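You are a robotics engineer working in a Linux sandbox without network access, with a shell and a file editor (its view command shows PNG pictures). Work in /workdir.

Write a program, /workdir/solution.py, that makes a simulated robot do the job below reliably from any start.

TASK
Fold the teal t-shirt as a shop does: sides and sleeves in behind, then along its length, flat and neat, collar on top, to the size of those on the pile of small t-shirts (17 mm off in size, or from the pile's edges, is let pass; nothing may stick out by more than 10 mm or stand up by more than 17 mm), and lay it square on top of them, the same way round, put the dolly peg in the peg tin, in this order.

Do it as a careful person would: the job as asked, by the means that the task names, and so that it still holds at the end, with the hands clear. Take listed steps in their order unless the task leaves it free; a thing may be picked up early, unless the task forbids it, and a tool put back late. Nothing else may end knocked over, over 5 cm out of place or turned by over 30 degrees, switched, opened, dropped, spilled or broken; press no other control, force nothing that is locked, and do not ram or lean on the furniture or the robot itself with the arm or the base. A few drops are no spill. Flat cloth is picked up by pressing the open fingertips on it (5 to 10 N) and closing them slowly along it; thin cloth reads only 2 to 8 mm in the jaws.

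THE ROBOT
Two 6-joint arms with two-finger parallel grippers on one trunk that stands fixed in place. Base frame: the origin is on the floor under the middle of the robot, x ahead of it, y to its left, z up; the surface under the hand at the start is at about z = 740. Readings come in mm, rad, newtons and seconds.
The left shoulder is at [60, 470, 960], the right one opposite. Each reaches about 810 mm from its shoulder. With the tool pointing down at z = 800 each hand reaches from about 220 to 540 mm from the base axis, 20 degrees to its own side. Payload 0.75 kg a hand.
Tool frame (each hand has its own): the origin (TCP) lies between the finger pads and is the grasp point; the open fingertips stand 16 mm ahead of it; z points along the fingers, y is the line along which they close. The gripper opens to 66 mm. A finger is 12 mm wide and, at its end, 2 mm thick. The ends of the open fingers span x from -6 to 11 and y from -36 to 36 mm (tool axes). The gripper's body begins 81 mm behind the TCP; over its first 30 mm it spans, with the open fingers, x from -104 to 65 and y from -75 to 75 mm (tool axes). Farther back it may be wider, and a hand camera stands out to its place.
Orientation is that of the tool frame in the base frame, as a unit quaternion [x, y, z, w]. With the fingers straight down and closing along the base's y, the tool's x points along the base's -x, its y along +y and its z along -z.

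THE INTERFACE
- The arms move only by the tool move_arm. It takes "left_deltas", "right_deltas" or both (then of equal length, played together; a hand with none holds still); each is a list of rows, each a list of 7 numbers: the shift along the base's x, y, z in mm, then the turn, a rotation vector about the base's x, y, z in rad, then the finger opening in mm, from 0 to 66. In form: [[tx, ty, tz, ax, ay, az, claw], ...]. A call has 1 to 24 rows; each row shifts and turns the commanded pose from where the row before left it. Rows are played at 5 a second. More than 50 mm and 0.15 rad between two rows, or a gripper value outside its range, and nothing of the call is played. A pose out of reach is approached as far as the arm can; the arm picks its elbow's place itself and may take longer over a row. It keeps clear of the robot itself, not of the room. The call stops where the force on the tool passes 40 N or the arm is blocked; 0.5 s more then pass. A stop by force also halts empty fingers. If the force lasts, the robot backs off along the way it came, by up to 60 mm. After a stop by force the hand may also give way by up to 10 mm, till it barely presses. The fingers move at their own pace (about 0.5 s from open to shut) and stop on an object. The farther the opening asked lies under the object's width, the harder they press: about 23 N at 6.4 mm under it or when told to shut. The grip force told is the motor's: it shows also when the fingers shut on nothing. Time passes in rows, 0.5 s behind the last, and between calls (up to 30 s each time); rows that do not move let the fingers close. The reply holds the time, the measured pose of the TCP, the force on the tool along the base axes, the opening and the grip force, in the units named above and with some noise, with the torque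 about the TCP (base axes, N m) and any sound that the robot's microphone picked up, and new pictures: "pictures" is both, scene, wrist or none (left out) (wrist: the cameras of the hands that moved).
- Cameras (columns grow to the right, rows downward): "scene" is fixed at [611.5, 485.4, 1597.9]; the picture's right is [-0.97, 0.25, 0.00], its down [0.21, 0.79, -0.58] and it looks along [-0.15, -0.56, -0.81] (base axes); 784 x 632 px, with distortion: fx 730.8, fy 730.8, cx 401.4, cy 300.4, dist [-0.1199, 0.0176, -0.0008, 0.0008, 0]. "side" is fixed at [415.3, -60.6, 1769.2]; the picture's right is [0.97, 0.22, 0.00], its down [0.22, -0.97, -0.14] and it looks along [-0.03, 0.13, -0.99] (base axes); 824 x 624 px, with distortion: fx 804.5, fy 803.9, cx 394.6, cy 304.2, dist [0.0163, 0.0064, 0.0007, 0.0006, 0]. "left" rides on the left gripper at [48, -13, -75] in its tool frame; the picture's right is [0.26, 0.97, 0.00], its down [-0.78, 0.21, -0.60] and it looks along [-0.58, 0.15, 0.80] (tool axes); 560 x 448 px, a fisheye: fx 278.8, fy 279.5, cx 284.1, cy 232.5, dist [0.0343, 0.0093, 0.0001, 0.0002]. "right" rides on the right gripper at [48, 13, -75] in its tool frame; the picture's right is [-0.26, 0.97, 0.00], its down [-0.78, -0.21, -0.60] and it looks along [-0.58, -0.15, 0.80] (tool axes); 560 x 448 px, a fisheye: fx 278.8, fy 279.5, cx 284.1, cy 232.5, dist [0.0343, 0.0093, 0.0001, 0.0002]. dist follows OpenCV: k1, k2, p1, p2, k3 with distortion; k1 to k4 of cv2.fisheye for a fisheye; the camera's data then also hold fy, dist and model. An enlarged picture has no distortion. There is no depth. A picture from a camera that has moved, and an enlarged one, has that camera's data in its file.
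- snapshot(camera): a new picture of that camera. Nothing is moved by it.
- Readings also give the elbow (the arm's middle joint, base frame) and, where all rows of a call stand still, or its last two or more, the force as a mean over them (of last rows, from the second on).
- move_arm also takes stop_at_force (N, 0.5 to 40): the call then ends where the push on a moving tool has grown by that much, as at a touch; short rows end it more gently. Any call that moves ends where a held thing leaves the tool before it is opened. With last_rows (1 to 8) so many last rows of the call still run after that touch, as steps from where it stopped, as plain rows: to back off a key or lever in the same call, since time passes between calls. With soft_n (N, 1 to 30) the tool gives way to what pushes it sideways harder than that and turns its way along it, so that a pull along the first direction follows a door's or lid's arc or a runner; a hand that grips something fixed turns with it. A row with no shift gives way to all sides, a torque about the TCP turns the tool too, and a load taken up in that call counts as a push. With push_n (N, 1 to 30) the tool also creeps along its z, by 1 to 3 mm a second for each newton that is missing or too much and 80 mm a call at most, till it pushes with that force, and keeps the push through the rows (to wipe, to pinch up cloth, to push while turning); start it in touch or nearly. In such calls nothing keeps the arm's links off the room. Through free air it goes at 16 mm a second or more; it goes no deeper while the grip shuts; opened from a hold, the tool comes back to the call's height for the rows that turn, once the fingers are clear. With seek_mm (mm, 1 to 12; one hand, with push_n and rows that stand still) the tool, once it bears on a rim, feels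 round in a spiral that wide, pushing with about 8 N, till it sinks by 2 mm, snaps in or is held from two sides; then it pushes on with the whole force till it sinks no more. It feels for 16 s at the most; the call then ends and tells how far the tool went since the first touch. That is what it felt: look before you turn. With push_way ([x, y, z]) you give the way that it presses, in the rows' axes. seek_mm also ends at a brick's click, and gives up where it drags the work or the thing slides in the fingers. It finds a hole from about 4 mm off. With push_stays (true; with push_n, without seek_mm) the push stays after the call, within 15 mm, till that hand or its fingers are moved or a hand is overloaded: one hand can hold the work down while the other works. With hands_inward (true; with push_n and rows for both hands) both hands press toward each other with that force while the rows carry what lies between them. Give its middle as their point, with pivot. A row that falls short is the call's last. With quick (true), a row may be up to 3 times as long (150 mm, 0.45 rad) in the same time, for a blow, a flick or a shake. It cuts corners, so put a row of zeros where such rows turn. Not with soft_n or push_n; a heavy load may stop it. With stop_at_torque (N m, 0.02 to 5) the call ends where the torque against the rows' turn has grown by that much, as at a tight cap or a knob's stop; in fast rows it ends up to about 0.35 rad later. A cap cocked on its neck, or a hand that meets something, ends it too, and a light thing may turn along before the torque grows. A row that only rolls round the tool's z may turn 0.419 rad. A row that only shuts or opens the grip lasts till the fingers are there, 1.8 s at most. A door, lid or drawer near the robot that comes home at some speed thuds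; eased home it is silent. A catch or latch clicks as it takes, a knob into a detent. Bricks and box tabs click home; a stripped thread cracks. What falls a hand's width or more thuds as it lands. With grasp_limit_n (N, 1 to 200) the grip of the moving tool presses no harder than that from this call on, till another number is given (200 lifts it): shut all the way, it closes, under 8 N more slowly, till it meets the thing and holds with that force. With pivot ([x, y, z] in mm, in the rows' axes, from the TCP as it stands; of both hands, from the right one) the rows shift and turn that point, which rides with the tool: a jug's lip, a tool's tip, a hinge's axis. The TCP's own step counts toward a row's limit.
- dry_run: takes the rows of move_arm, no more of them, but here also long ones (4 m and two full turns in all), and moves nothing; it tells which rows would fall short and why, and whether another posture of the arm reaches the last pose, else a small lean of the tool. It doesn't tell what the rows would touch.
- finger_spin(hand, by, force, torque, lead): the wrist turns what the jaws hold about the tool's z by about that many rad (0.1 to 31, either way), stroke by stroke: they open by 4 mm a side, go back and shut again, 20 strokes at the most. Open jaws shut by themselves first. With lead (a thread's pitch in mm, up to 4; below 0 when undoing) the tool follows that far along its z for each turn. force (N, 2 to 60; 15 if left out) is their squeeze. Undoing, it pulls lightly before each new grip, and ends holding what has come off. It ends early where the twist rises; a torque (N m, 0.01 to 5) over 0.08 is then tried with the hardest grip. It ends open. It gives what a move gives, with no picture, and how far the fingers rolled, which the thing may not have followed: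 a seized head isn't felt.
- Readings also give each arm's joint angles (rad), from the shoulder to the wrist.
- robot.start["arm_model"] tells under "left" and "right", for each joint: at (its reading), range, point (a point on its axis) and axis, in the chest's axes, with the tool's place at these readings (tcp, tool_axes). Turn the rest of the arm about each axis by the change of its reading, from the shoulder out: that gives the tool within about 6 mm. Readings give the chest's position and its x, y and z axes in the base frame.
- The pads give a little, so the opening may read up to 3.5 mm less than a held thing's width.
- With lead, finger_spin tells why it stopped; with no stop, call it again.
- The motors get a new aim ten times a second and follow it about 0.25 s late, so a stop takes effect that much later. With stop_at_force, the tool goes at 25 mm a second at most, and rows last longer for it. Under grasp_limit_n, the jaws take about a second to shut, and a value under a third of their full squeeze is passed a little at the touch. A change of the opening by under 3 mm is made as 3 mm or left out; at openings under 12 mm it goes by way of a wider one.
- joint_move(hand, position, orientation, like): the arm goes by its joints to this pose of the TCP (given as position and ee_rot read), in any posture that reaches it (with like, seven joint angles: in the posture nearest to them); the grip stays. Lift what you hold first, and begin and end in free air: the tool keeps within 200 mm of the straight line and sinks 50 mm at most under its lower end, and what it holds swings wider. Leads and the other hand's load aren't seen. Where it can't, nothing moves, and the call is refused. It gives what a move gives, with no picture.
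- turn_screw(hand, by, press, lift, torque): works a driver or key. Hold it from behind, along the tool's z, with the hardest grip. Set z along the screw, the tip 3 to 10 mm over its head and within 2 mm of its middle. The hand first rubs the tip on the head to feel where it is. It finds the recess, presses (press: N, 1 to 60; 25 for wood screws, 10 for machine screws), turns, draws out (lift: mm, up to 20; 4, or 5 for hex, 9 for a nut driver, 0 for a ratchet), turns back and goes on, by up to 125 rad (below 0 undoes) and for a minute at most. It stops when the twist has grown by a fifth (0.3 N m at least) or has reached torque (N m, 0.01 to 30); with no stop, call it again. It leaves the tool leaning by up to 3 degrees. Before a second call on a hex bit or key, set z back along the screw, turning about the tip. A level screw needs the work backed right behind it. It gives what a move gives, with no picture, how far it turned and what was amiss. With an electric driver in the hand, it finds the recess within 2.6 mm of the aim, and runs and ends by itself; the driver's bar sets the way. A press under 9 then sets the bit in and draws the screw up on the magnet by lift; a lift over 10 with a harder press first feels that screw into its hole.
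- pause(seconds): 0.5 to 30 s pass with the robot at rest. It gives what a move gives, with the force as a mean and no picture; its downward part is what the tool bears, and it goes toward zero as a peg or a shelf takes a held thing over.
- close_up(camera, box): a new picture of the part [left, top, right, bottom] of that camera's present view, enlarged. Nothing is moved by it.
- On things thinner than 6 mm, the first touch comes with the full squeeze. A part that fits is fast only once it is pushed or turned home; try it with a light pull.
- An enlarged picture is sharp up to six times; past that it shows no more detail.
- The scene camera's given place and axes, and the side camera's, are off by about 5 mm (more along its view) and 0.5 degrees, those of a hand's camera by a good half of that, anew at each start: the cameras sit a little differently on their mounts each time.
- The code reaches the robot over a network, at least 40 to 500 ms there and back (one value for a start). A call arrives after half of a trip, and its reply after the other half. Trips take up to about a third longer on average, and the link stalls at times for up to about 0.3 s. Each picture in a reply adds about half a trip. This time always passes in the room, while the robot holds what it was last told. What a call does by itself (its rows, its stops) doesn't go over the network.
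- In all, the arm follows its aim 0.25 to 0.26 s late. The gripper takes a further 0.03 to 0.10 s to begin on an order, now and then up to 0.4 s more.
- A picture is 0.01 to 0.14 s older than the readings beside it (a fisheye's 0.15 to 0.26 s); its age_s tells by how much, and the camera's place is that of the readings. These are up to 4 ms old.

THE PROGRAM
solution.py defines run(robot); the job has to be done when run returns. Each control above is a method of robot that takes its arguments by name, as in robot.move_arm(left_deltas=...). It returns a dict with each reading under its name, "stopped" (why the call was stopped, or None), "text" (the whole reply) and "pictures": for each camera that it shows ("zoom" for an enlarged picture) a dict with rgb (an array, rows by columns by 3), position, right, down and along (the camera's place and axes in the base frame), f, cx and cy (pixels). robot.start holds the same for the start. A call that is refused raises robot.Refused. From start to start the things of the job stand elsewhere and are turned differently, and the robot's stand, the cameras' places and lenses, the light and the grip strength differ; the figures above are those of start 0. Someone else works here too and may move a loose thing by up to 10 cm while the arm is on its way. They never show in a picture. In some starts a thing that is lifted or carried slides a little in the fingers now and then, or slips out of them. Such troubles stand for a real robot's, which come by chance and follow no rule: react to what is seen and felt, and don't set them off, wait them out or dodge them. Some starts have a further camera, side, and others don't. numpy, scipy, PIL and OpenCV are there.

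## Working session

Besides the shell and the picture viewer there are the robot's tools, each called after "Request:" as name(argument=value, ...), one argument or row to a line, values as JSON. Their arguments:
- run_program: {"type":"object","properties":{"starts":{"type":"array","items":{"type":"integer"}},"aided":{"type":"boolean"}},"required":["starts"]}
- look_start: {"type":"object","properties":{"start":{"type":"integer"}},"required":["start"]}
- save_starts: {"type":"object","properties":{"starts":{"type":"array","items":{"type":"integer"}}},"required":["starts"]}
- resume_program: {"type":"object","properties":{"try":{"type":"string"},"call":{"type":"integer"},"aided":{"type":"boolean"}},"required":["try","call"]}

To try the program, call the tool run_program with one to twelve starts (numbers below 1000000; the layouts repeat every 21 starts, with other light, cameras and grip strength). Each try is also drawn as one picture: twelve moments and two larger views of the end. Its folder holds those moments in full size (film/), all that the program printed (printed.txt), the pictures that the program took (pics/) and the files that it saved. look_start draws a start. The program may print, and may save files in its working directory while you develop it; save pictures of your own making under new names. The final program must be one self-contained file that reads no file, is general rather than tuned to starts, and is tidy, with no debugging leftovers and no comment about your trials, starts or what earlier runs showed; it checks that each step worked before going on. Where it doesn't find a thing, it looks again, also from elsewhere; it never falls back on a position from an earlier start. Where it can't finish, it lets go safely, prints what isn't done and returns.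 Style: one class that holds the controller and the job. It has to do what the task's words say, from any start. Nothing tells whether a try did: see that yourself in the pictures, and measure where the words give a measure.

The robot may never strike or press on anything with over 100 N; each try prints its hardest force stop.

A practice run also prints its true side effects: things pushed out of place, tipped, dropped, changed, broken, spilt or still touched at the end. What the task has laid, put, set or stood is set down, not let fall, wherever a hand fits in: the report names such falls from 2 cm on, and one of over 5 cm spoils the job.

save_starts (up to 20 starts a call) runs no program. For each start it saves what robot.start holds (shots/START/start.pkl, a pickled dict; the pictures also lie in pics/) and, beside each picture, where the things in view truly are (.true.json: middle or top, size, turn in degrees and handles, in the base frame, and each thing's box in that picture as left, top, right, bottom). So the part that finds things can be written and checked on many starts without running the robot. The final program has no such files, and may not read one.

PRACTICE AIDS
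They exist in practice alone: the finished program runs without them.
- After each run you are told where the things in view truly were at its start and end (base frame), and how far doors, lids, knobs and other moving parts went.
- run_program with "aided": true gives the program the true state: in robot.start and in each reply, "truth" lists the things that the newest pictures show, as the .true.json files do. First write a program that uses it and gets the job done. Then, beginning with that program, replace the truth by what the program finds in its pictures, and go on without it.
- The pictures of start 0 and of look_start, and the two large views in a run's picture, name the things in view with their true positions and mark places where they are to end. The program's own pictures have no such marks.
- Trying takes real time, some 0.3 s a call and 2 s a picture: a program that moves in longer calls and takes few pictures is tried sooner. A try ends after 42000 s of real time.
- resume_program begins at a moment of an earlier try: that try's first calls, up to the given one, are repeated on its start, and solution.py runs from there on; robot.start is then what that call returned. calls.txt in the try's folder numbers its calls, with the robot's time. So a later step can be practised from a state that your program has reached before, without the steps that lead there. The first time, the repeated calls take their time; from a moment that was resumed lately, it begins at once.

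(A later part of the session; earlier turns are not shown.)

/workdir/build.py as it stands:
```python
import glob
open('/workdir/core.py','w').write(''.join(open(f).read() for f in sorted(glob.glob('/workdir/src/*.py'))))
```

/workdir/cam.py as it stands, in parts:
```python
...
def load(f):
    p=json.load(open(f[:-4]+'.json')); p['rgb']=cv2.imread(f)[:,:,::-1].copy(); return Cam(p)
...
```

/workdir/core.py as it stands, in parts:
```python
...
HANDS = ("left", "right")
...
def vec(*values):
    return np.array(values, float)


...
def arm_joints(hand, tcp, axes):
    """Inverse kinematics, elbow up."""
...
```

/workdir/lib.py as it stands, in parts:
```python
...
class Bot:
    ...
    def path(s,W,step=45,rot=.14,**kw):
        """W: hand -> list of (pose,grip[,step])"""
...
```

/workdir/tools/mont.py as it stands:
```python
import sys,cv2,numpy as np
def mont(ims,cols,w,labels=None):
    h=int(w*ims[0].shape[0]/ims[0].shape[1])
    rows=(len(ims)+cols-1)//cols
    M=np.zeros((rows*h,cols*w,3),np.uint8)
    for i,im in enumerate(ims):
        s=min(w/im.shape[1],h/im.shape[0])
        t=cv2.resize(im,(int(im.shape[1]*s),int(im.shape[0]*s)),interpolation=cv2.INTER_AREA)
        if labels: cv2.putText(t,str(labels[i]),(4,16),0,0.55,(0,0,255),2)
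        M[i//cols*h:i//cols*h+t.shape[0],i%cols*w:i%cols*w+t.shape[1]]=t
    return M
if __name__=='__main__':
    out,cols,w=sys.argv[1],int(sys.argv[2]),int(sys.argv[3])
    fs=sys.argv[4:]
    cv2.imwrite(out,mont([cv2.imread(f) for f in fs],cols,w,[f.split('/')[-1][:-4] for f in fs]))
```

```bash
cd /workdir; cat src/a_geometry.py; sed -n 1,75p src/d_things.py
```

```text
"""Fold the teal t-shirt, lay it on the pile, then put the dolly peg in the peg tin.

Lengths are in mm and angles in rad, in the base frame. A hand pose is the array
[x, y, z, heading, tilt, roll]: where the fingertips are, the way the hand leans, how far
it leans from straight down, and its turn about the fingers.
"""
from itertools import islice, permutations, product
from types import SimpleNamespace as Bag

import cv2
import numpy as np
from scipy import ndimage
from scipy.optimize import least_squares, minimize
from scipy.spatial.transform import Rotation

HANDS = ("left", "right")
SIDE = {"left": 1.0, "right": -1.0}
TABLE = 740.0

# The arm: links, joint axes, and how its soft joints lag (degrees; plain, and per unit of load).
SHOULDER = {hand: np.array([60.0, 470.0 * SIDE[hand], 960.0]) for hand in HANDS}
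UPPER_ARM, FOREARM, WRIST, FINGERTIP = 305.9, 300.0, 199.7, 16.0
JOINT_AXES = (2, 1, 1, 0, 1, 0)
TOOL_AXES = np.array([[0.0, 0, 1], [0, 1, 0], [-1, 0, 0]])
SAG = np.radians([0, -1.28, -0.35, 0, -0.5, 0])
FRICTION = np.radians([0.22, 0.54, 0.13, 0.22, 0.28, 0.25])
LOAD_FRICTION = np.radians([0, 0.66, 0.81, 0, 0.3, 0])

# Balls (x, y, z, radius in tool axes) that cover a gripper with its brackets.
GRIPPER = np.array([
    [2, 0, 0, 22], [0, -18, -35, 32], [0, 18, -35, 32], [0, -50, -92, 36], [0, 50, -92, 36],
    [45, 0, -90, 36], [-60, 0, -105, 34], [-104, 0, -118, 44], [0, 0, -130, 50], [0, 0, -190, 50]], float)
# Outline of one finger as its camera sees it (tool axes, y from the finger's inner face).
FINGER = np.array([
    [-5, -1, 17], [-5, 3, 17], [8, -1, 17], [26, -4, -62], [22, 46, -70], [-20, -3, -70],
    [-12, 50, -44], [-12, 30, -24], [14, 46, -38]], float)

# The top view of the table: row = x, column = y.
CELL = 2.0
GRID = np.stack(np.meshgrid(np.arange(100, 960, CELL), np.arange(-960, 620, CELL), indexing="ij"), -1)


def vec(*values):
    return np.array(values, float)


def norm(v):
    return np.linalg.norm(v, axis=-1)


def unit(v):
    return np.asarray(v, float) / max(norm(v), 1e-9)


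def bearing(v):
    return np.arctan2(v[1], v[0])


def way(angle):
    return vec(np.cos(angle), np.sin(angle))


def left_of(v):
    return vec(-v[1], v[0])


def wrap(angle, period=2 * np.pi):
    return (angle + period / 2) % period - period / 2


def turn(axis, angle):
    """Rotation matrix about the x (0), y (1) or z (2) axis."""
    m, i, j = np.eye(3), (axis + 1) % 3, (axis + 2) % 3
    m[i, i] = m[j, j] = np.cos(angle)
    m[j, i], m[i, j] = np.sin(angle), -np.sin(angle)
    return m


def place(points, at):
    """Points of a thing's own frame, moved to at = (x, y, turn)."""
    out = np.array(points, float)
    out[..., :2] = out[..., :2] @ turn(2, at[2])[:2, :2].T + at[:2]
    return out


def unplace(points, at):
    return (np.asarray(points, float) - at[:2]) @ turn(2, at[2])[:2, :2]


def raised(z):
    """The change of a pose that lifts it by z."""
    return vec(0, 0, z, 0, 0, 0)


def tool_frame(pose):
    axes = turn(2, pose[3]) @ turn(1, np.pi - pose[4]) @ turn(2, pose[5])
    return pose[:3] - FINGERTIP * axes[:, 2], axes


def arm_chain(hand, q):
    """Forward kinematics: the TCP, the tool's axes, and each joint's axis and place."""
    frame, point, axes, points = np.eye(3), SHOULDER[hand], [], []
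    for axis, length, angle in zip(JOINT_AXES, (0, UPPER_ARM, FOREARM, 0, WRIST, 0), q):
        axes.append(frame[:, axis])
        points.append(point)
        frame = frame @ turn(axis, angle)
        point = point + frame[:, 0] * length
    return point, frame @ TOOL_AXES, np.array(axes), np.array(points)


def arm_joints(hand, tcp, axes):
    """Inverse kinematics, elbow up."""
    w = tcp - WRIST * axes[:, 2] - SHOULDER[hand]
    d = np.clip(norm(w), 50, UPPER_ARM + FOREARM - 0.01)
    lift = np.arccos((UPPER_ARM ** 2 + d * d - FOREARM ** 2) / (2 * UPPER_ARM * d))
    bend = np.arccos((d * d - UPPER_ARM ** 2 - FOREARM ** 2) / (2 * UPPER_ARM * FOREARM))
    base, raised = bearing(w), -np.arctan2(w[2], norm(w[:2])) - lift
    m = (turn(2, base) @ turn(1, raised + bend)).T @ axes @ TOOL_AXES.T
    return vec(base, raised, bend, np.arctan2(m[1, 0], -m[2, 0]), np.arccos(np.clip(m[0, 0], -1, 1)),
               np.arctan2(m[0, 1], m[0, 2]))


def reachable(hand, pose, bend=0.4):
    """Whether a pose keeps the elbow bent by so much and the other joints inside their ranges."""
    q = arm_joints(hand, *tool_frame(pose))
    return bend < q[2] < 2.7 and -3.0 < q[1] < -0.22 and abs(q[3]) < 1.9 and 0.25 < q[4] < 2.1 and abs(q[5]) < 2.9


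def joint_lag(hand, q, going):
    """How far the command has to lead each joint, for the ways (-1 to 1) in which they last moved."""
    tcp, _, axes, points = arm_chain(hand, q)
    load = np.zeros(6)
    for mass, at, last in ((1.03, points[2], 1), (0.68, points[3], 2), (1.0, tcp, 5)):
        load[:last + 1] -= mass * np.cross(axes, at - points)[:last + 1, 2] / 1000
    return SAG * load + going * (FRICTION + LOAD_FRICTION * abs(load))


def outward(hand, point):
    """The bearing of a point from the hand's shoulder."""
    return bearing(point[:2] - SHOULDER[hand][:2])


def holding(grasp, at, skew=0.0):
    """The pose of a grasp (given in a thing's own frame) on the thing at a place, or None if it is out of reach."""
    if norm(at[:2] - SHOULDER[grasp.hand][:2]) > 680 + 200 * grasp.tilt:
        return None
    tip = place(grasp.tip, at)
    home = outward(grasp.hand, tip)
    pose = vec(*tip, home + wrap(at[2] + grasp.heading + skew - home), grasp.tilt, 0)
    return pose if abs(pose[3] - home) < 2.2 and reachable(grasp.hand, pose) else None


def arm_balls(hand, tcp, axes):
    """Middles and radii of balls that cover an arm."""
    shoulder, elbow, wrist = arm_chain(hand, arm_joints(hand, tcp, axes))[3][1:4]
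    links = np.vstack([np.linspace(wrist, elbow, 7), np.linspace(elbow, shoulder, 7)])
    return np.vstack([tcp + GRIPPER[:, :3] @ axes.T, links]), np.r_[GRIPPER[:, 3], [45.0] * 14]


def balls_gap(a, b):
    return (norm(a[0][:, None] - b[0]) - a[1][:, None] - b[1]).min()


def clearance(poses):
    """The gap between the two arms in these poses."""
    return balls_gap(*(arm_balls(hand, *tool_frame(poses[hand])) for hand in HANDS))


def pose_options(hand, tip, heading, tilt):
    """The poses with the fingertips at tip that the arm reaches, the nearest to a heading and tilt first."""
    if norm(tip - SHOULDER[hand]) > 815:
        return
    home = outward(hand, tip)
    heading = home + wrap(heading - home)
    steepest = np.interp(tip[2] - TABLE, (5, 110, 300), (0.84, 1.2, 1.7))
    headings = {heading, *(home + np.arange(-2.1, 2.2, 0.14))}
    tilts = {min(tilt, steepest), *np.arange(steepest, 0, -0.07)}
    for cost, h, t in sorted(((h - heading) ** 2 + 0.6 * (t - tilt) ** 2, h, t) for h in headings for t in tilts):
        pose = vec(*tip, h, t, 0)
        along = vec(*(np.sin(t) * way(h)), -np.cos(t))
        if norm(tip - (WRIST + FINGERTIP) * along - SHOULDER[hand]) < 600 and reachable(hand, pose):
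            yield Bag(pose=pose, cost=cost, balls=arm_balls(hand, *tool_frame(pose)))


def poses_at(tips, likes):
    """For each hand a pose at its tip, near its liked (heading, tilt), the hands clear of each other; or None."""
    for count in (1, 12, 70):
        options = [list(islice(pose_options(hand, tips[hand], *likes[hand]), count)) for hand in tips]
        for choice in sorted(product(*options), key=lambda choice: sum(option.cost for option in choice)):
            if len(choice) == 1 or balls_gap(choice[0].balls, choice[1].balls) > 18:
                return {hand: option.pose for hand, option in zip(tips, choice)}
    return None


    # ---- Looking

    @staticmethod
    def own(hand, pose):
        """A pose of the right hand, mirrored for the left."""
        return vec(*pose) * (vec(1, -1, 1, -1, 1, -1) if hand == "left" else 1)

    def travel(self, goals, grip=None, height=TABLE + 125):
        """Take empty hands through free air to these poses, and the other hand out of their way."""
        goals = dict(goals)
        for hand in HANDS:
            if hand not in goals and (self.arms[hand].pose[1] * SIDE[hand] < 400 or self.arms[hand].pose[2] < 1000):
                goals[hand] = self.own(hand, REST)
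        plan = {}
        for hand, goal in goals.items():
            up, over = self.arms[hand].pose.copy(), goal.copy()
            up[2], over[2] = max(up[2], height), max(over[2], height)
            plan[hand] = [up, (over, grip), goal]
        for first in (None, *HANDS):
            ways = {h: [self.between(h, plan[h][0], plan[h][1][0], np.clip(2 * t - (h != first), 0, 1) if first else t)
                        for t in np.linspace(0.1, 0.9, 9)] for h in plan}
            if len(plan) < 2 or min(clearance(dict(zip(ways, poses))) for poses in zip(*ways.values())) > 5:
                break
        if first:
            plan = {h: [p[0], p[1], None, p[2]] if h == first else [p[0], None, p[1], p[2]] for h, p in plan.items()}
        if plan and not self.move(plan):
            return False
        for hand in plan:
            self.learn(hand)
        return True

    def look_from(self, goals):
        self.travel(goals, 66)
        return [self.view(hand) for hand in goals]

    def look_at(self, hand, point, distance, aside=0.0):
        """A view of a point, with the fingers aimed at it from a distance; None if it is too far off."""
        heading = outward(hand, point) + aside
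        for tilt in np.arange(0.1, 1.0, 0.05):
            pose = vec(*(point + distance * vec(*(-np.sin(tilt) * way(heading)), np.cos(tilt))), heading, tilt, 0)
            if reachable(hand, pose, 0.6):
                return self.look_from({hand: pose})[0]
        return None

    def survey(self):
        """Look the table over, calibrate, and find the table's edges and the things on it."""
        self.travel({}, 66)
        views = [self.view(name) for name in self.robot.start["pictures"] if name not in HANDS]
        for pose in (WIDE, ACROSS, OVER):
            views += self.look_from({hand: self.own(hand, pose) for hand in HANDS})
        self.calibrate(views)
        for hand, names in (("left", ("tin", "peg")), ("right", ("peg", "tin", "pile"))):
            for name in names:
                if name in self.things:
                    point = vec(*self.things[name][:2], THINGS[name].z)
                    views += [self.look_at(hand, point, *how) for how in CLOSE_LOOKS[name]]
        views = [view for view in views if view]
        self.calibrate(views)
        cloth = cloth_map(views[:8])
        if cloth is None:
            raise Unfinished("the teal t-shirt is not in sight")
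        self.cloth = cloth
        self.room = table_room(views, self.keep_out() < 0)
        for name in THINGS:
            if name not in self.things:
                self.locate(name)

    def nearer_hand(self, point):
        return min(HANDS, key=lambda hand: norm(point[:2] - SHOULDER[hand][:2]))

    def sight(self, name, views):
        """Take a thing's place from the views, if they show it. Returns whether they show all of it."""
        found = [s for view in views if view for s in sightings(view, name) if sample(self.room, s.at[None, :2])[0] > -20]
        if not found:
            return False
```

```bash
cd /workdir/runs; for r in 0 1 2 3 5 6 7 8 9 11 12; do echo "=== $r"; grep -B1 '!!' 013_start$r/out.txt | grep -v '^--' | sed -e 's/hand out of reach, approached as far as the arm can//' -e 's/(1 is at the shoulder)//' -e 's/the force on the tool passed its limit at 40 N (the readings are from after the stop); the commanded pose is now the measured one/40N/' -e 's/ real=[0-9]*//' -e 's/e=\[[^]]*\]//g' -e 's/Fz=[-0-9]*//g' | paste - - | cut -c1-230 | awk '!s[$2 $NF]++' | head -7; done
```

```text
=== 0
#65 look_from/travel t=115.2 l:[ 349.   84. 1091.] t0.0   g=65.9 r:[ 370. -259. 1161.] t0.0   g=66.1	    !! ['left : row 16 (row 16: joint 5 at its end ; short by 17.0 mm and 0.122 rad)']
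#112 lay/lead t=188.9 l:[ 632.  182. 1186.] t1.0   g=3.6 r:[ 631. -181. 1184.] t0.9   g=0.0	    !! ['stopped in row 1 (right hand): the held thing left the tool; the commanded pose is now the measured one']
#125 drag/lead t=216.8 r:[225. -70. 759.] t0.1   g=2.7	    !! ["right : row 7 (row 7: the arm would meet the robot's body; short by 6.0 mm and 0.0 rad)"]
#126 put_down/release t=218.2 r:[228. -71. 759.] t0.1   g=25.0	    !! ["right : row 1 (row 1: the arm would meet the robot's body; short by 7.0 mm and 0.052 rad)"]
#145 look_from/travel t=247.3 l:[ 360.  147. 1116.] t0.0   g=66.1 r:[ 365. -153. 1122.] t0.0   g=65.9	    !! ['left : row 10 (row 10: joint 5 at its end ; short by 2.0 mm and 0.052 rad)', 'right hand out of reach, approached as fa
#174 pinch/travel t=284.8 l:[ 372.  186. 1142.] t0.1   g=66.1 r:[ 363. -121. 1123.] t0.2   g=66.1	    !! ['right : row 1 (row 1: joint 5 at its end ; short by 5.0 mm and 0.035 rad)']
#175 put_down/release t=286.5 l:[ 366.  189. 1165.] t0.1   g=25.9	    !! ['left : row 5 (row 5: joint 5 at its end ; short by 6.0 mm and 0.087 rad)']
=== 1
#88 look_from/travel t=151.5 l:[ 375.   77. 1158.] t0.1   g=65.9 r:[ 375. -237. 1155.] t0.1   g=65.9	    !! ['stopped in row 12 (left hand): 40N']
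#91 look_from/travel t=153.2 l:[ 371.   80. 1114.] t0.4   g=65.9 r:[ 376. -238. 1157.] t0.4   g=65.9	    !! ['left : row 3 (row 3: joint 3, 5 at its end ; short by 25.0 mm and 0.122 rad)']
#97 pinch/travel t=157.6 l:[ 370.   81. 1109.] t0.1   g=65.9 r:[ 375. -239. 1159.] t0.0   g=65.9	    !! ['left : row 1 (row 1: joint 3, 5 at its end ; short by 8.0 mm and 0.087 rad)']
#98 put_down/release t=158.6 l:[ 369.   83. 1108.] t0.1   g=26.0	    !! ['left : row 1 (row 1: joint 3, 5 at its end ; short by 7.0 mm and 0.07 rad)', 'stopped in row 2 (left hand): 40N']
#124 lay/lead t=196.2 l:[ 754.  175. 1185.] t1.5   g=0.0 r:[ 756. -178. 1186.] t1.6   g=2.7	    !! ['stopped in row 6 (left hand): the held thing left the tool; the commanded pose is now the measured one']
#127 lay/lead t=202.4 l:[294. 178. 761.] t0.1   g=0.0 r:[ 300. -177.  769.] t0.8   g=2.7	    !! ["right : row 12 (row 12: the arm would meet the robot's body; short by 9.0 mm and 0.0 rad)"]
=== 2
#43 bring/carry t=73.7 l:[286.  22. 772.] t0.8   g=36.0	    !! ["left : row 2 (row 2: the arm would meet the robot's body; short by 13.0 mm and 0.0 rad)"]
#44 carry/let_go t=74.5 l:[287.  20. 772.] t0.8   g=0.0	    !! ["left : row 1 (row 1: the arm would meet the robot's body; short by 21.0 mm and 0.035 rad)"]
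=== 3
#51 look_from/travel t=105.0 l:[ 339.   89. 1093.] t0.0   g=66.0 r:[ 371. -259. 1160.] t0.0   g=65.6	    !! ['left : row 15 (row 15: joint 5 at its end ; short by 7.0 mm and 0.052 rad)']
#116 lay/release t=227.1 l:[276. 182. 751.] t0.1   g=26.4 r:[ 301. -190.  754.] t0.8   g=26.0	    !! ["right : row 3 (row 3: the arm would meet the robot's body; short by 10.0 mm and 0.0 rad)"]
#117 look_from/travel t=228.3 l:[278. 179. 793.] t0.0   g=26.4 r:[ 303. -192.  757.] t0.0   g=26.0	    !! ["right : row 1 (row 1: the arm would meet the robot's body; short by 36.0 mm and 0.052 rad)", "stopped in row 2 (right hand
#147 lay/lead t=276.4 l:[ 638.  212. 1183.] t0.9   g=4.4 r:[ 635. -210. 1186.] t0.9   g=0.4	    !! ['stopped in row 1 (right hand): the held thing left the tool; the commanded pose is now the measured one']
#156 pinch/travel t=292.2 l:[ 373.  187. 1151.] t0.1   g=66.0 r:[ 360. -138. 1120.] t0.0   g=66.0	    !! ['left : row 1 (row 1: joint 5 at its end ; short by 3.0 mm and 0.035 rad)']
#157 put_down/release t=293.5 l:[ 373.  188. 1151.] t0.0   g=26.0	    !! ['left : row 1 (row 1: joint 5 at its end ; short by 6.0 mm and 0.07 rad)']
#158 look_from/travel t=294.9 l:[ 373.  188. 1149.] t0.0   g=26.0 r:[ 360. -137. 1117.] t0.0   g=29.9	    !! ['left : row 1 (row 1: joint 5 at its end ; short by 5.0 mm and 0.07 rad)', 'right hand out of reach, approached as far a
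=== 5
#49 look_from/travel t=83.7 l:[ 343.   87. 1089.] t0.0   g=65.5 r:[ 371. -259. 1159.] t0.0   g=65.9	    !! ['left : row 16 (row 16: joint 5 at its end ; short by 6.0 mm and 0.07 rad)']
#70 lay/lead t=111.2 l:[ 729.  135. 1112.] t0.1   g=3.4 r:[ 723. -144. 1163.] t0.1   g=3.6	    !! ['stopped in row 4 (left hand): 40N']
#78 pinch/travel t=122.0 l:[ 343.   89. 1090.] t0.6   g=65.9 r:[ 371. -262. 1158.] t0.8   g=65.9	    !! ['left : row 1 (row 1: joint 5 at its end ; short by 12.0 mm and 0.035 rad)']
#79 put_down/release t=123.6 l:[ 331.  103. 1118.] t-0.1   g=26.0	    !! ['left : row 5 (row 5: joint 5 at its end ; short by 10.0 mm and 0.105 rad)']
=== 6
#71 lay/lead t=110.6 l:[ 722.  148. 1114.] t0.3   g=3.5 r:[ 717. -157. 1150.] t0.1   g=1.9	    !! ['stopped in row 5 (left hand): 40N']
#80 look_from/travel t=127.3 l:[ 375.  166. 1188.] t0.0   g=65.9 r:[ 364. -145. 1120.] t0.0   g=65.9	    !! ['right : row 10 (row 10: joint 5 at its end ; short by 7.0 mm and 0.035 rad)']
#85 put_down/release t=130.1 l:[ 374.  167. 1156.] t0.2   g=25.9	    !! ['left : row 2 (row 2: joint 5 at its end ; short by 10.0 mm and 0.052 rad)']
=== 7
#181 look_from/travel t=336.8 l:[ 369.  177. 1162.] t0.0   g=65.9 r:[ 359. -135. 1123.] t0.0   g=65.5	    !! ['right : row 18 (row 18: joint 5 at its end ; short by 5.0 mm and 0.035 rad)']
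=== 8
#74 lay/lead t=126.7 l:[ 733.  136. 1107.] t0.5   g=3.2 r:[ 727. -145. 1165.] t0.5   g=2.4	    !! ['stopped in row 4 (left hand): 40N']
#91 look_from/travel t=162.0 l:[ 374.  169. 1179.] t0.0   g=66.0 r:[ 361. -145. 1120.] t0.0   g=66.0	    !! ['right : row 12 (row 12: joint 5 at its end ; short by 7.0 mm and 0.035 rad)']
#131 lay/lead t=225.0 l:[ 622.  185. 1180.] t0.9   g=0.0 r:[ 621. -185. 1181.] t0.9   g=4.8	    !! ['stopped in row 1 (left hand): the held thing left the tool; the commanded pose is now the measured one']
#143 lay/pinch t=245.6 l:[298.   3. 740.] t0.1   g=56.0 r:[658. -79. 747.] t0.6   g=55.8	    !! ['right : row 6 (row 6: joint 2 at its end ; short by 4.0 mm and 0.017 rad)']
=== 9
#49 look_from/travel t=87.0 l:[ 342.   85. 1092.] t0.0   g=65.5 r:[ 371. -259. 1160.] t0.0   g=65.9	    !! ['left : row 17 (row 17: joint 5 at its end ; short by 9.0 mm and 0.07 rad)']
#83 job/put_down t=141.1 l:[ 607.  204. 1182.] t0.0   g=0.8	    !! ['stopped in row 1 (left hand): the held thing left the tool; the commanded pose is now the measured one']
#91 pinch/travel t=156.0 l:[ 341.   90. 1093.] t0.5   g=65.9 r:[ 369. -250. 1164.] t0.4   g=65.9	    !! ['left : row 1 (row 1: joint 5 at its end ; short by 14.0 mm and 0.035 rad)']
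#92 put_down/release t=157.7 l:[ 331.  103. 1113.] t-0.1   g=25.8	    !! ['left : row 5 (row 5: joint 5 at its end ; short by 11.0 mm and 0.105 rad)']
#107 pinch/travel t=168.6 l:[ 374.  165. 1137.] t0.2   g=65.9 r:[ 368. -155. 1120.] t0.3   g=65.9	    !! ['left : row 1 (row 1: joint 5 at its end ; short by 3.0 mm and 0.017 rad)', 'right hand out of reach, approached as far as t
#109 look_from/travel t=171.0 l:[ 375.  165. 1129.] t0.0   g=25.8 r:[ 369. -155. 1117.] t0.0   g=30.0	    !! ['left : row 1 (row 1: joint 5 at its end ; short by 4.0 mm and 0.035 rad)', 'right hand out of reach, approached as far 
=== 11
#73 lay/release t=134.1 l:[272. 143. 766.] t0.6   g=26.3 r:[ 258. -145.  751.] t0.1   g=26.1	    !! ["left : row 2 (row 2: the arm would meet the robot's body; short by 16.0 mm and 0.035 rad)"]
#98 look_from/travel t=171.1 l:[ 374.  168. 1175.] t0.0   g=66.1 r:[ 360. -141. 1115.] t0.0   g=65.7	    !! ['right : row 11 (row 11: joint 5 at its end ; short by 2.0 mm and 0.052 rad)']
#141 lay/lead t=234.8 l:[297. 148. 775.] t0.6   g=2.3 r:[ 276. -149.  758.] t0.1   g=2.2	    !! ["left : row 20 (row 20: the arm would meet the robot's body; short by 27.0 mm and 0.0 rad)"]
#142 put_down/lead t=235.9 l:[295. 148. 772.] t0.6   g=2.3 r:[ 272. -150.  758.] t0.1   g=2.2	    !! ["left : row 1 (row 1: the arm would meet the robot's body; short by 9.0 mm and 0.052 rad)"]
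#143 put_down/release t=236.8 l:[296. 155. 769.] t0.7   g=26.3 r:[ 270. -155.  755.] t0.1   g=26.3	    !! ["left : row 1 (row 1: the arm would meet the robot's body; short by 2.0 mm and 0.07 rad)"]
#173 pinch/travel t=275.0 l:[ 371.  171. 1158.] t0.4   g=66.1 r:[ 357. -144. 1121.] t0.1   g=66.1	    !! ['right : row 1 (row 1: joint 5 at its end ; short by 23.0 mm and 0.07 rad)']
#174 put_down/release t=276.6 l:[ 362.  178. 1161.] t0.1   g=25.9	    !! ['left : row 5 (row 5: joint 5 at its end ; short by 7.0 mm and 0.07 rad)']
=== 12
#47 look_from/travel t=83.5 l:[ 359.  131. 1117.] t0.0   g=65.6 r:[ 369. -188. 1159.] t0.0   g=66.0	    !! ['left : row 12 (row 12: joint 5 at its end ; short by 10.0 mm and 0.07 rad)']
#69 lay/lead t=112.7 l:[ 729.  131. 1104.] t0.2   g=3.4 r:[ 719. -135. 1158.] t0.1   g=3.7	    !! ['stopped in row 4 (left hand): 40N']
#99 lay/release t=168.2 l:[271.  88. 766.] t0.5   g=25.8 r:[261. -94. 750.] t0.1   g=25.8	    !! ["left : row 2 (row 2: the arm would meet the robot's body; short by 12.0 mm and 0.035 rad)"]
#118 lay/lead t=201.7 l:[281. 162. 762.] t0.6   g=3.4 r:[ 278. -165.  755.] t0.1   g=2.0	    !! ["left : row 24 (row 24: the arm would meet the robot's body; short by 4.0 mm and 0.0 rad)"]
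#119 put_down/release t=203.0 l:[280. 166. 759.] t0.6   g=26.2 r:[ 274. -172.  750.] t0.1   g=26.2	    !! ["left : row 1 (row 1: the arm would meet the robot's body; short by 5.0 mm and 0.035 rad)"]
#125 pinch/travel t=209.1 l:[ 364.  159. 1127.] t0.1   g=66.0 r:[ 370. -153. 1138.] t0.7   g=66.0	    !! ['left : row 1 (row 1: joint 5 at its end ; short by 23.0 mm and 0.07 rad)', 'right hand out of reach, approached as far as t
#126 put_down/release t=210.7 l:[ 358.  164. 1148.] t-0.0   g=25.8	    !! ['left : row 5 (row 5: joint 5 at its end ; short by 13.0 mm and 0.122 rad)']
```

```bash
cd /workdir; cat tools/off.py; python - <<'E'
import pickle,numpy as np,sys
sys.path.insert(0,'/workdir')
from core import *
np.set_printoptions(precision=2,suppress=True,linewidth=200)
L=pickle.load(open('runs/013_start4/log.pkl','rb'))
am=L[0]['arm_model']
for h in am:
    print(h,am[h] if h=='left' else [j['range'] for j in am[h]['joints']] if 'joints' in am[h] else '')
for e in L:
    if e['n'] in(91,93,96,101,117,118,119,120,148,149,164,169,170):
        for h in HANDS:
            tcp=vec(*e[h+'_position']); ax=Rotation.from_quat(e[h+'_ee_rot']).as_matrix()
            print(e['n'],h,np.array(e[h+'_joint angles']),arm_joints(h,tcp,ax),e[h+'_elbow'],tcp)
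E
```

```text
import sys; sys.path.insert(0,'/workdir'); sys.path.insert(0,'/workdir/tools')
import build
from core import *
import pickle, glob, time
from mont import mont
np.set_printoptions(precision=1,suppress=True,linewidth=200)
def replay(run,cls=ShirtFolder):
    """yields (folder, entry, name, picture)"""
    log=pickle.load(open(run+'/log.pkl','rb')); F=cls(Bag(start=log[0])); F.truth={}; F.log=log
    for e in log:
        if 'left_position' in e: F.reply=e
        for t in e.get('truth',[]) or []: F.truth[t['name']]={**F.truth.get(t['name'],{}),**t}
        for n,p in e['pics'].items():
            p=dict(p); p['rgb']=cv2.imread(run+'/'+p['file'])[:,:,::-1].copy(); yield F,e,n,p
def disp(top,box=None):
    "grid image -> x up, y left"
    if box: (c0,r0),(c1,r1)=np.int32(cells([[box[0],box[2]],[box[1],box[3]]])); top=top[r0:r1,c0:c1]
    return np.ascontiguousarray(np.uint8(np.clip(top[::-1,::-1],0,255)))
left {'at': [1.04598, 0.21817, 0.0, 1.23325, -0.00017, 1.70292, 1.04371], 'range': [[-3.05433, 3.05433], [-1.81514, 1.22173], [0.0, 0.0], [0.03491, 3.10669], [-3.05433, 3.05433], [-1.8326, 2.19911], [-3.05433, 3.05433]], 'point': [[60.0, 470.0, -48.0], [60.0, 470.0, 0.0], [60.0, 470.0, 0.0], [121.7, 363.5, 280.0], [221.2, 191.6, 303.8], [270.9, 105.7, 315.7], [270.2, 106.9, 211.0]], 'axis': [[0.0, 0.0, -1.0], [0.8654, 0.501, 0.0], [0.0, 0.0, 0.0], [0.8654, 0.501, 0.0], [-0.4975, 0.8593, -0.119], [0.8654, 0.501, 0.0001], [0.0063, -0.0112, 0.9999]], 'slides': [False, False, False, False, False, False, False], 'tcp': [269.7, 107.9, 116.0], 'tool_axes': [[-1.0, 0.0015, 0.0055], [0.0015, 0.9999, 0.0112], [-0.0055, 0.0112, -0.9999]]}
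right 
91 left [ 0.34  0.85  0.    0.59  1.58  0.38 -1.57] [-0.34 -0.53  0.4  -1.59  0.38  1.58] [309.1, 382.0, 1114.0] [ 738.4  152.4 1178.6]
91 right [ 0.54  0.81  0.    0.6  -1.28  0.4   1.26] [ 0.54 -0.56  0.41 -1.28  0.4   1.26] [282.1, -337.1, 1123.0] [ 733.  -153.6 1177.4]
93 left [ 0.32  0.81  0.    0.73  1.27  0.55 -1.28] [-0.32 -0.56  0.54 -1.27  0.55  1.28] [305.9, 388.2, 1123.0] [ 720.9  144.3 1104.4]
93 right [ 0.6   0.74  0.    0.69 -1.15  0.59  1.16] [ 0.6  -0.64  0.51 -1.15  0.59  1.17] [263.0, -329.9, 1140.9] [ 706.1 -148.8 1157.8]
96 left [ 0.94  0.72  0.    0.43 -0.    2.17  0.68] [-0.94 -0.66  0.24  0.    2.17 -0.68] [203.1, 274.2, 1146.0] [ 344.5   82.6 1072.3]
96 right [0.57 0.13 0.   1.03 0.04 1.98 0.32] [ 0.57 -1.25  0.83  0.04  1.98  0.32] [142.1, -417.0, 1249.9] [ 369.1 -262.2 1171.4]
101 left [0.94 0.69 0.   0.35 0.02 2.15 0.69] [-0.94 -0.69  0.16 -0.02  2.15 -0.69] [200.1, 280.2, 1154.0] [ 344.2   78.1 1107. ]
101 right [0.58 0.13 0.   0.99 0.05 2.01 0.35] [ 0.58 -1.25  0.8   0.05  2.01  0.35] [141.1, -417.0, 1249.9] [ 363.3 -259.9 1181.3]
117 left [ 1.25  0.43  0.    2.42 -1.83  0.66  2.69] [-1.25 -0.95  2.22  1.83  0.67 -2.69] [117.0, 300.9, 1209.0] [281.8 183.9 780.4]
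117 right [ 1.08  0.34  0.    2.42 -1.78  0.29  2.33] [ 1.08 -1.03  2.22 -1.77  0.29  2.32] [134.0, -332.1, 1222.8] [ 274.3 -185.9  771.5]
118 left [ 1.19  0.4   0.    2.42 -1.87  0.54  2.62] [-1.19 -0.97  2.23  1.87  0.54 -2.62] [125.2, 310.1, 1213.0] [281.6 184.4 774.2]
118 right [ 1.08  0.34  0.    2.42 -1.81  0.28  2.35] [ 1.09 -1.03  2.23 -1.81  0.28  2.35] [133.0, -331.1, 1222.0] [ 271.3 -186.5  769.7]
119 left [ 1.16  0.39  0.    2.43 -1.83  0.52  2.56] [-1.16 -0.99  2.23  1.83  0.52 -2.56] [127.0, 316.1, 1214.9] [284.5 191.6 774.8]
119 right [ 1.08  0.34  0.    2.43 -1.8   0.28  2.34] [ 1.08 -1.03  2.24 -1.81  0.28  2.35] [133.8, -332.1, 1222.1] [ 270.3 -191.5  767.9]
120 left [ 1.14  0.24  0.    2.44 -1.64  0.46  2.31] [-1.14 -1.13  2.24  1.64  0.46 -2.31] [113.0, 353.2, 1236.9] [284.7 189.  811.5]
120 right [ 1.08  0.34  0.    2.43 -1.74  0.28  2.29] [ 1.08 -1.03  2.24 -1.75  0.28  2.3 ] [133.8, -332.1, 1222.1] [ 269.6 -194.7  766.7]
148 left [ 0.96  0.4   0.    2.1   0.05  0.49 -0.07] [-0.96 -0.98  1.91 -0.04  0.49  0.07] [158.0, 328.9, 1212.9] [273.1 155.1 775.3]
148 right [0.97 0.41 0.   2.12 0.02 0.47 0.2 ] [ 0.97 -0.97  1.92  0.01  0.47  0.2 ] [157.8, -328.1, 1211.9] [ 272.8 -159.6  770.6]
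149 left [0.79 0.47 0.   0.73 0.02 2.12 0.54] [-0.79 -0.91  0.54 -0.02  2.11 -0.54] [191.9, 336.1, 1201.2] [ 360.8  158.9 1113.6]
149 right [0.74 0.33 0.   0.76 0.05 2.06 0.51] [ 0.75 -1.05  0.57  0.05  2.06  0.51] [173.0, -366.2, 1225.0] [ 360.2 -180.8 1164. ]
164 left [0.82 0.56 0.   0.44 0.03 2.17 0.57] [-0.82 -0.81  0.25 -0.02  2.17 -0.57] [203.8, 316.0, 1181.9] [ 369.8  134.3 1142.6]
164 right [0.77 0.46 0.   0.5  0.05 2.19 0.54] [ 0.77 -0.92  0.3   0.05  2.18  0.54] [193.9, -341.0, 1203.0] [ 364.8 -164.5 1176.6]
169 left [0.81 0.56 0.   0.47 0.05 2.17 0.51] [-0.81 -0.81  0.28 -0.05  2.17 -0.51] [205.9, 318.1, 1182.0] [ 368.9  134.6 1135.9]
169 right [0.77 0.46 0.   0.49 0.05 2.19 0.54] [ 0.77 -0.92  0.3   0.05  2.19  0.54] [193.9, -341.0, 1203.0] [ 364.5 -164.6 1176.8]
170 left [0.82 0.49 0.   0.51 0.02 2.18 0.44] [-0.82 -0.89  0.32 -0.03  2.18 -0.44] [191.9, 329.1, 1197.0] [ 356.   148.1 1160.4]
170 right [0.77 0.46 0.   0.49 0.05 2.19 0.54] [ 0.77 -0.92  0.3   0.05  2.19  0.54] [193.9, -341.0, 1203.0] [ 364.4 -164.5 1176.8]
```

```bash
cd /workdir/runs; ls 013_start7/*.jpg | tr '\n' ' ' | sed 's/013_start7\///g'; echo; sed -n '/== *spread n=76/,/== *spread n=122/p' 013_start7/out.txt | sed -e 's/ real=[0-9]*//' | cut -c1-200 | head -24; sed -n '/== *spread n=78/,/== *spread n=102/p' 013_start11/out.txt | sed -e 's/ real=[0-9]*//' | cut -c1-200
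```

```text
p000_left.jpg p000_right.jpg p000_scene.jpg p000_side.jpg p002_scene.jpg p003_side.jpg p005_left.jpg p006_right.jpg p008_left.jpg p009_right.jpg p012_left.jpg p013_right.jpg p016_left.jpg p018_left.jpg p020_left.jpg p022_right.jpg p024_right.jpg p026_right.jpg p028_right.jpg p030_right.jpg p032_left.jpg p039_left.jpg p041_left.jpg p048_left.jpg p050_left.jpg p051_right.jpg p052_scene.jpg p053_side.jpg p055_left.jpg p056_right.jpg p066_scene.jpg p070_left.jpg p071_right.jpg p072_scene.jpg p073_side.jpg p075_left.jpg p076_right.jpg p078_left.jpg p079_right.jpg p090_scene.jpg p095_left.jpg p096_right.jpg p097_scene.jpg p098_side.jpg p100_left.jpg p101_right.jpg p114_scene.jpg p119_left.jpg p120_right.jpg p121_scene.jpg p122_side.jpg p124_left.jpg p125_right.jpg p137_scene.jpg p142_left.jpg p143_right.jpg p144_scene.jpg p145_side.jpg p147_left.jpg p148_right.jpg p151_left.jpg p152_right.jpg p154_left.jpg p155_right.jpg p157_left.jpg p158_right.jpg p166_left.jpg p167_right.jpg p168_scene.jpg p169_side.jpg p171_left.jpg p172_right.jpg p175_left.jpg p176_right.jpg p178_left.jpg p179_right.jpg p182_left.jpg p183_right.jpg p184_scene.jpg p185_side.jpg p187_left.jpg p188_right.jpg p191_left.jpg p192_right.jpg p194_left.jpg p195_right.jpg p198_right.jpg p199_left.jpg p205_scene.jpg p208_left.jpg p209_right.jpg p210_scene.jpg p211_side.jpg p213_left.jpg p214_right.jpg p217_left.jpg p218_right.jpg p220_left.jpg p221_right.jpg p223_left.jpg p224_right.jpg p232_scene.jpg p235_right.jpg p237_right.jpg p239_right.jpg p240_right.jpg p242_left.jpg p243_right.jpg p244_scene.jpg p245_side.jpg p247_right.jpg p251_scene.jpg p255_scene.jpg p257_scene.jpg p260_right.jpg p262_right.jpg p264_left.jpg p266_left.jpg p273_left.jpg p275_left.jpg p276_left.jpg p278_left.jpg p285_left.jpg p286_left.jpg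 
==  spread n=76 area=87596 hid=0.00 duck=0 [[484.0, -184.0, 742.0], [603.0, 73.0, 744.0], [403.0, 162.0, 762.0], [264.0, -152.0, 616.0]] [239.0, 91.0, 652.0] 0.68 771.0
fit namespace(at=array([542.9, -69.3,   2.7]), score=np.float64(666.3912353515625))
#77 pinch/travel t=151.8 l:[587.  61. 791.] t0.6 e=[2. 1. 7.] Fz=3 g=35.9 r:[ 481. -172.  788.] t0.1 e=[-1. -2. -1.] Fz=3 g=35.9
#80 lay/pinch t=154.3 l:[588.  61. 748.] t0.6 e=[3. 1. 8.] Fz=4 g=35.9 r:[ 485. -175.  745.] t0.1 e=[ 0. -1.  1.] Fz=6 g=35.9
#81 lay/pinch t=155.3 l:[590.  60. 747.] t0.6 e=[ 5. -0. 14.] Fz=5 g=36.3 r:[ 485. -175.  745.] t0.1 e=[ 1. -1.  4.] Fz=10 g=35.9
#82 lay/pinch t=156.3 l:[592.  58. 746.] t0.6 e=[ 6. -2. 20.] Fz=10 g=36.3
#83 lay/pinch t=158.8 l:[592.  56. 747.] t0.6 e=[ 6. -4. 21.] Fz=10 g=2.7 r:[ 485. -172.  745.] t0.1 e=[1. 2. 4.] Fz=9 g=3.9
#84 lay/lead t=162.6 l:[ 621.  126. 1196.] t1.0 e=[ 1. -0. 12.] Fz=-4 g=2.7 r:[ 620. -127. 1188.] t1.0 e=[-0. -1.  4.] Fz=-3 g=3.9
#85 lay/lead t=163.6 l:[ 621.  134. 1192.] t1.0 e=[ 1. -3.  7.] Fz=9 g=2.7 r:[ 620. -136. 1185.] t1.0 e=[ 0.  1. -0.] Fz=9 g=3.9
#86 lay/lead t=165.0 l:[ 619.  141. 1192.] t0.9 e=[-1. -7.  7.] Fz=-10 g=2.7 r:[ 619. -142. 1183.] t1.0 e=[-1.  6. -1.] Fz=-10 g=3.9
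#87 lay/lead t=166.1 l:[ 616.  146. 1191.] t0.9 e=[ -4. -13.   7.] Fz=-11 g=2.7 r:[ 617. -149. 1183.] t1.0 e=[-3. 10. -2.] Fz=8 g=3.9
#88 lay/lead t=167.2 l:[ 614.  151. 1191.] t0.9 e=[ -6. -19.   6.] Fz=8 g=2.7 r:[ 614. -155. 1182.] t1.0 e=[-6. 15. -3.] Fz=8 g=3.9
#89 lay/lead t=169.5 l:[ 746.  148. 1193.] t1.6 e=[ -4. -15.   8.] Fz=1 g=2.3 r:[ 747. -150. 1182.] t1.6 e=[-3. 13. -3.] Fz=1 g=3.9
#91 lay/lead t=173.4 l:[ 555.  152. 1022.] t0.3 e=[265. -11. 265.] Fz=2 g=2.3 r:[ 556. -153. 1013.] t0.1 e=[266.  10. 257.] Fz=1 g=3.9
#92 lay/lead t=176.8 l:[291. 154. 769.] t0.3 e=[ 1. -9. 12.] Fz=2 g=2.3 r:[ 292. -156.  760.] t0.1 e=[2. 7. 4.] Fz=3 g=3.5
#93 lay/release t=179.6 l:[289. 161. 815.] t0.3 e=[-1. -2.  8.] Fz=-6 g=25.4 r:[ 290. -161.  809.] t0.1 e=[-0.  2.  2.] Fz=-5 g=25.7
#94 look_from/travel t=182.8 l:[ 364.  154. 1132.] t0.0 e=[ -6.   4. -28.] Fz=-10 g=65.5 r:[ 366. -155. 1122.] t0.0 e=[ -4.  -5. -38.] Fz=-10 g=65.5
==  spread n=98 area=114236 hid=0.01 duck=0 [[323.0, -91.0, 752.0], [299.0, 132.0, 760.0], [509.0, 177.0, 741.0], [571.0, -184.0, 741.0]] [661.0, -4.0, 742.0] 0.78 775.0
fit namespace(at=array([239. ,  10.1,   6.2]), score=np.float64(538.0034790039062))
#99 pinch/travel t=189.4 l:[517. 173. 795.] t0.1 e=[1. 1. 9.] Fz=4 g=35.5 r:[ 558. -184.  789.] t0.1 e=[-2. -1.  2.] Fz=3 g=35.9
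#102 lay/pinch t=192.0 l:[515. 176. 751.] t0.1 e=[1. 3. 8.] Fz=3 g=35.5 r:[ 558. -185.  745.] t0.1 e=[-4. -1.  2.] Fz=5 g=35.9
#103 lay/pinch t=193.0 l:[514. 176. 745.] t0.1 e=[0. 3. 8.] Fz=4 g=35.5 r:[ 559. -184.  745.] t0.1 e=[-3. -0.  7.] Fz=10 g=35.9
#104 lay/pinch t=194.0 l:[515. 175. 743.] t0.1 e=[ 1.  3. 11.] Fz=8 g=35.5
#105 lay/pinch t=195.0 l:[515. 175. 743.] t0.1 e=[ 1.  2. 14.] Fz=8 g=35.5
==  spread n=78 area=97076 hid=0.00 duck=286 [[516.0, -157.0, 742.0], [594.0, 135.0, 742.0], [395.0, 184.0, 763.0], [290.0, -119.0, 741.0]] [276.0, 129.0, 764.0] 0.68 783.0
fit namespace(at=array([562.6, -11.5,   2.9]), score=np.float64(684.6000366210938))
#79 pinch/travel t=144.6 l:[584. 122. 822.] t0.2 e=[ 2. -3. 33.] Fz=4 g=36.0 r:[ 508. -140.  784.] t0.1 e=[-4. -1.  1.] Fz=2 g=36.0
#82 lay/pinch t=146.4 l:[585. 128. 761.] t0.2 e=[ 2.  0. 16.] Fz=3 g=36.0 r:[ 512. -139.  743.] t0.1 e=[-2.  1.  4.] Fz=7 g=36.0
#83 lay/pinch t=147.2 l:[583. 129. 749.] t0.2 e=[-1.  1. 12.] Fz=4 g=36.0 r:[ 514. -138.  742.] t0.1 e=[-0.  1.  6.] Fz=11 g=36.0
#84 lay/pinch t=148.0 l:[586. 127. 747.] t0.2 e=[ 2. -1. 16.] Fz=3 g=36.0
#85 lay/pinch t=148.8 l:[588. 126. 747.] t0.2 e=[ 4. -2. 23.] Fz=6 g=36.2
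#86 lay/pinch t=149.6 l:[591. 124. 747.] t0.2 e=[ 7. -4. 28.] Fz=9 g=36.2
#87 lay/pinch t=150.6 l:[589. 119. 747.] t0.2 e=[ 6. -9. 28.] Fz=13 g=2.3 r:[ 514. -136.  742.] t0.1 e=[0. 3. 6.] Fz=11 g=2.7
#88 lay/lead t=154.2 l:[ 607.  130. 1213.] t0.9 e=[ 2. -3. 26.] Fz=-5 g=2.3 r:[ 606. -131. 1189.] t0.9 e=[1. 2. 7.] Fz=3 g=2.5
#89 lay/lead t=155.3 l:[ 606.  139. 1203.] t0.9 e=[ 1. -5. 15.] Fz=-6 g=2.3 r:[ 605. -141. 1181.] t0.9 e=[ 0.  3. -1.] Fz=10 g=2.5
#90 lay/lead t=156.4 l:[ 605.  146. 1203.] t0.9 e=[ 0. -9. 16.] Fz=10 g=2.3 r:[ 604. -148. 1183.] t0.9 e=[-1.  7.  1.] Fz=-10 g=2.7
#91 lay/lead t=157.4 l:[ 602.  151. 1203.] t0.9 e=[ -3. -15.  15.] Fz=-11 g=2.3 r:[ 602. -155. 1182.] t0.9 e=[-3. 11. -0.] Fz=-10 g=2.7
#92 lay/lead t=158.2 l:[ 598.  157. 1202.] t0.9 e=[ -7. -20.  15.] Fz=-10 g=2.3 r:[ 598. -160. 1183.] t0.9 e=[-7. 17.  1.] Fz=-2 g=2.7
#93 lay/lead t=159.1 l:[ 597.  162. 1200.] t0.9 e=[ -8. -26.  13.] Fz=9 g=2.3 r:[ 597. -164. 1182.] t0.9 e=[-8. 24. -1.] Fz=10 g=2.7
#94 lay/lead t=161.0 l:[ 753.  156. 1201.] t1.6 e=[ -9. -27.  13.] Fz=-1 g=2.3 r:[ 752. -160. 1183.] t1.5 e=[-9. 22.  0.] Fz=-5 g=2.9
#96 lay/lead t=166.4 l:[276. 166. 781.] t0.2 e=[  1. -15.  22.] Fz=4 g=2.3 r:[ 277. -167.  761.] t0.1 e=[ 2. 14.  6.] Fz=5 g=2.7
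#97 lay/release t=168.3 l:[246. 175. 826.] t0.2 e=[ 1. -6. 16.] Fz=-6 g=26.3 r:[ 245. -181.  807.] t0.1 e=[0. 0. 3.] Fz=-6 g=25.7
#98 look_from/travel t=171.1 l:[ 374.  168. 1175.] t0.0 e=[ 4. -4. 15.] Fz=-9 g=66.1 r:[ 360. -141. 1115.] t0.0 e=[-10. -13. -45.] Fz=-10 g=65.7
    !! ['right hand out of reach, approached as far as the arm can: row 11 (row 11: joint 5 at its end (1 is at the shoulder); short by 2.0 mm and 0.052 rad)']
==  spread n=102 area=93384 hid=0.00 duck=0 [[260.0, -195.0, 760.0], [323.0, -133.0, 767.0], [411.0, 195.0, 745.0], [585.0, -193.0, 741.0]] [600.0, 46.0, 742.0] 0.66 782.0
```

```bash
cd /workdir/runs; sed -n '/== *sleeves/,/== *pile/p' 013_start7/out.txt | sed -e 's/ real=[0-9]*//' | cut -c1-190 | grep -v look_from
```

```text
==  sleeves n=179 area=119316 hid=0.02 duck=0 [[323.0, 11.0, 768.0], [306.0, 231.0, 747.0], [618.0, 214.0, 743.0], [450.0, -232.0, 744.0]] [615.0, -34.0, 742.0] 0.83 778.0
frame [272.7 156.9   5.6]
#180 put_down/release t=332.2 l:[ 401.  557. 1262.] t0.2 e=[1. 1. 2.] Fz=-13 g=25.7
    !! ['right hand out of reach, approached as far as the arm can: row 18 (row 18: joint 5 at its end (1 is at the shoulder); short by 5.0 mm and 0.035 rad)']
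==  side n=195 area=119324 hid=0.03 duck=0 [[323.0, 11.0, 768.0], [306.0, 231.0, 747.0], [618.0, 214.0, 743.0], [450.0, -232.0, 744.0]] [615.0, -34.0, 742.0] 0.83 778.0
#196 pinch/travel t=364.4 l:[ 329.  290. 1025.] t0.1 e=[ 62. 236. 240.] Fz=4 g=35.9 r:[ 421. -376. 1024.] t0.1 e=[ -21. -159.  238.] Fz=4 g=35.5
#197 pinch/travel t=368.6 l:[266.  55. 786.] t0.1 e=[-1.  1.  1.] Fz=3 g=35.9 r:[ 440. -216.  786.] t0.1 e=[-2.  1. -1.] Fz=3 g=35.5
#200 fold_over/pinch t=371.1 l:[263.  55. 742.] t0.1 e=[-2.  1.  1.] Fz=5 g=35.9 r:[ 441. -217.  745.] t0.1 e=[-1.  2.  2.] Fz=8 g=35.5
#201 fold_over/pinch t=372.1 l:[264.  54. 742.] t0.1 e=[-1. -0.  4.] Fz=8 g=35.9 r:[ 441. -217.  744.] t0.1 e=[-1.  2.  4.] Fz=10 g=35.1
#202 fold_over/pinch t=373.1 l:[264.  53. 741.] t0.1 e=[-1. -1.  5.] Fz=13 g=35.5
#203 fold_over/pinch t=378.9 l:[266.  52. 741.] t0.1 e=[ 1. -2.  5.] Fz=10 g=3.9 r:[ 442. -217.  744.] t0.1 e=[0. 2. 4.] Fz=13 g=3.1
#204 fold_over/lead t=382.6 l:[256.  39. 756.] t0.1 e=[0. 0. 1.] Fz=-6 g=2.0 r:[562. -52. 765.] t0.6 e=[-3. -1. -4.] Fz=3 g=3.1
#206 fold_over/release t=385.4 l:[255.  37. 807.] t0.1 e=[-1. -1.  2.] Fz=-6 g=25.7 r:[564. -49. 821.] t0.6 e=[-0.  3.  3.] Fz=-4 g=26.1
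    !! ['right hand out of reach, approached as far as the arm can: row 14 (row 14: joint 5 at its end (1 is at the shoulder); short by 6.0 mm and 0.07 rad)']
==  side n=221 area=100352 hid=0.03 duck=0 [[295.0, 21.0, 746.0], [305.0, 226.0, 747.0], [620.0, 201.0, 744.0], [570.0, -39.0, 761.0]] [611.0, -51.0, 742.0] 0.7 794.0
frame [258.3 130.4   5.8]
#222 pinch/travel t=417.2 l:[311. 207. 784.] t0.1 e=[-2. -0.  0.] Fz=4 g=35.9 r:[270.  15. 783.] t0.1 e=[-2. -1. -3.] Fz=3 g=35.9
#225 fold_over/pinch t=419.8 l:[310. 207. 742.] t0.1 e=[-0. -2.  3.] Fz=12 g=43.7 r:[267.  20. 745.] t0.1 e=[-1.  0.  2.] Fz=7 g=43.7
#226 fold_over/pinch t=420.8 r:[267.  22. 744.] t0.1 e=[-1.  2.  5.] Fz=8 g=43.7
#227 fold_over/pinch t=421.8 r:[265.  23. 740.] t0.1 e=[-3.  3.  3.] Fz=4 g=44.1
#228 fold_over/pinch t=422.8 r:[263.  22. 734.] t0.1 e=[-5.  2.  2.] Fz=7 g=44.1
#229 fold_over/pinch t=423.8 r:[263.  23. 732.] t0.1 e=[-5.  3.  3.] Fz=7 g=43.7
#230 fold_over/pinch t=426.2 l:[309. 204. 742.] t0.1 e=[-2. -5.  3.] Fz=16 g=3.5 r:[261.  23. 728.] t0.1 e=[-7.  3. -1.] Fz=4 g=3.9
#231 fold_over/lead t=430.6 l:[586.  61. 768.] t0.4 e=[-1. -1.  1.] Fz=3 g=3.5 r:[470. -78. 760.] t0.1 e=[1. 4. 6.] Fz=7 g=3.9
#233 fold_over/release t=434.3 l:[587.  62. 820.] t0.4 e=[ 0. -0.  2.] Fz=-5 g=25.7 r:[470. -81. 806.] t0.1 e=[1. 2. 1.] Fz=-5 g=25.7
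pile [ 497.7 -618.3    3.4]
    !! ['right hand out of reach, approached as far as the arm can: row 16 (row 16: joint 5 at its end (1 is at the shoulder); short by 9.0 mm and 0.052 rad)']
==  hem n=245 area=56708 hid=0.00 duck=0 [[510.0, -83.0, 794.0], [599.0, 66.0, 783.0], [620.0, 201.0, 744.0], [568.0, -38.0, 760.0]] [612.0, -50.0, 742.0] 0.4 808.0
#246 pinch/travel t=456.3 l:[ 301.  466. 1076.] t0.0 e=[ 1. -4. -4.] Fz=4 g=35.5 r:[465.  75. 759.] t0.6 e=[ -0.  -2. -11.] Fz=3 g=35.9
#248 put_on_pile/pinch t=458.4 r:[471.  90. 750.] t0.6 e=[ 8. 10. 24.] Fz=14 g=49.9
#249 put_on_pile/pinch t=459.8 r:[474.  90. 751.] t0.6 e=[11. 10. 25.] Fz=12 g=5.9
#250 put_on_pile/lead t=462.2 r:[538.  61. 971.] t0.7 e=[1. 3. 4.] Fz=-6 g=5.9
#252 put_on_pile/lead t=467.1 r:[ 475. -226. 1026.] t0.6 e=[116. 436.   2.] Fz=-5 g=5.5
#253 put_on_pile/lead t=471.3 r:[ 413. -463. 1033.] t0.6 e=[ 53. 199.   8.] Fz=2 g=5.1
#254 put_on_pile/lead t=475.2 r:[ 359. -659. 1025.] t0.6 e=[0. 3. 0.] Fz=-4 g=5.1
#256 put_on_pile/lead t=479.3 r:[ 583. -588.  812.] t0.5 e=[-6.  1.  5.] Fz=14 g=5.5
#258 put_on_pile/release t=482.6 r:[ 591. -585.  859.] t0.5 e=[2. 4. 2.] Fz=-5 g=26.1
==  pile n=262 area=39232 hid=0.05 duck=606 [[407.0, -723.0, 762.0], [471.0, -603.0, 804.0], [399.0, -585.0, 816.0], [361.0, -750.0, 746.0]] [405.0, -674.0, 801.0] 0.3 854.0
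```

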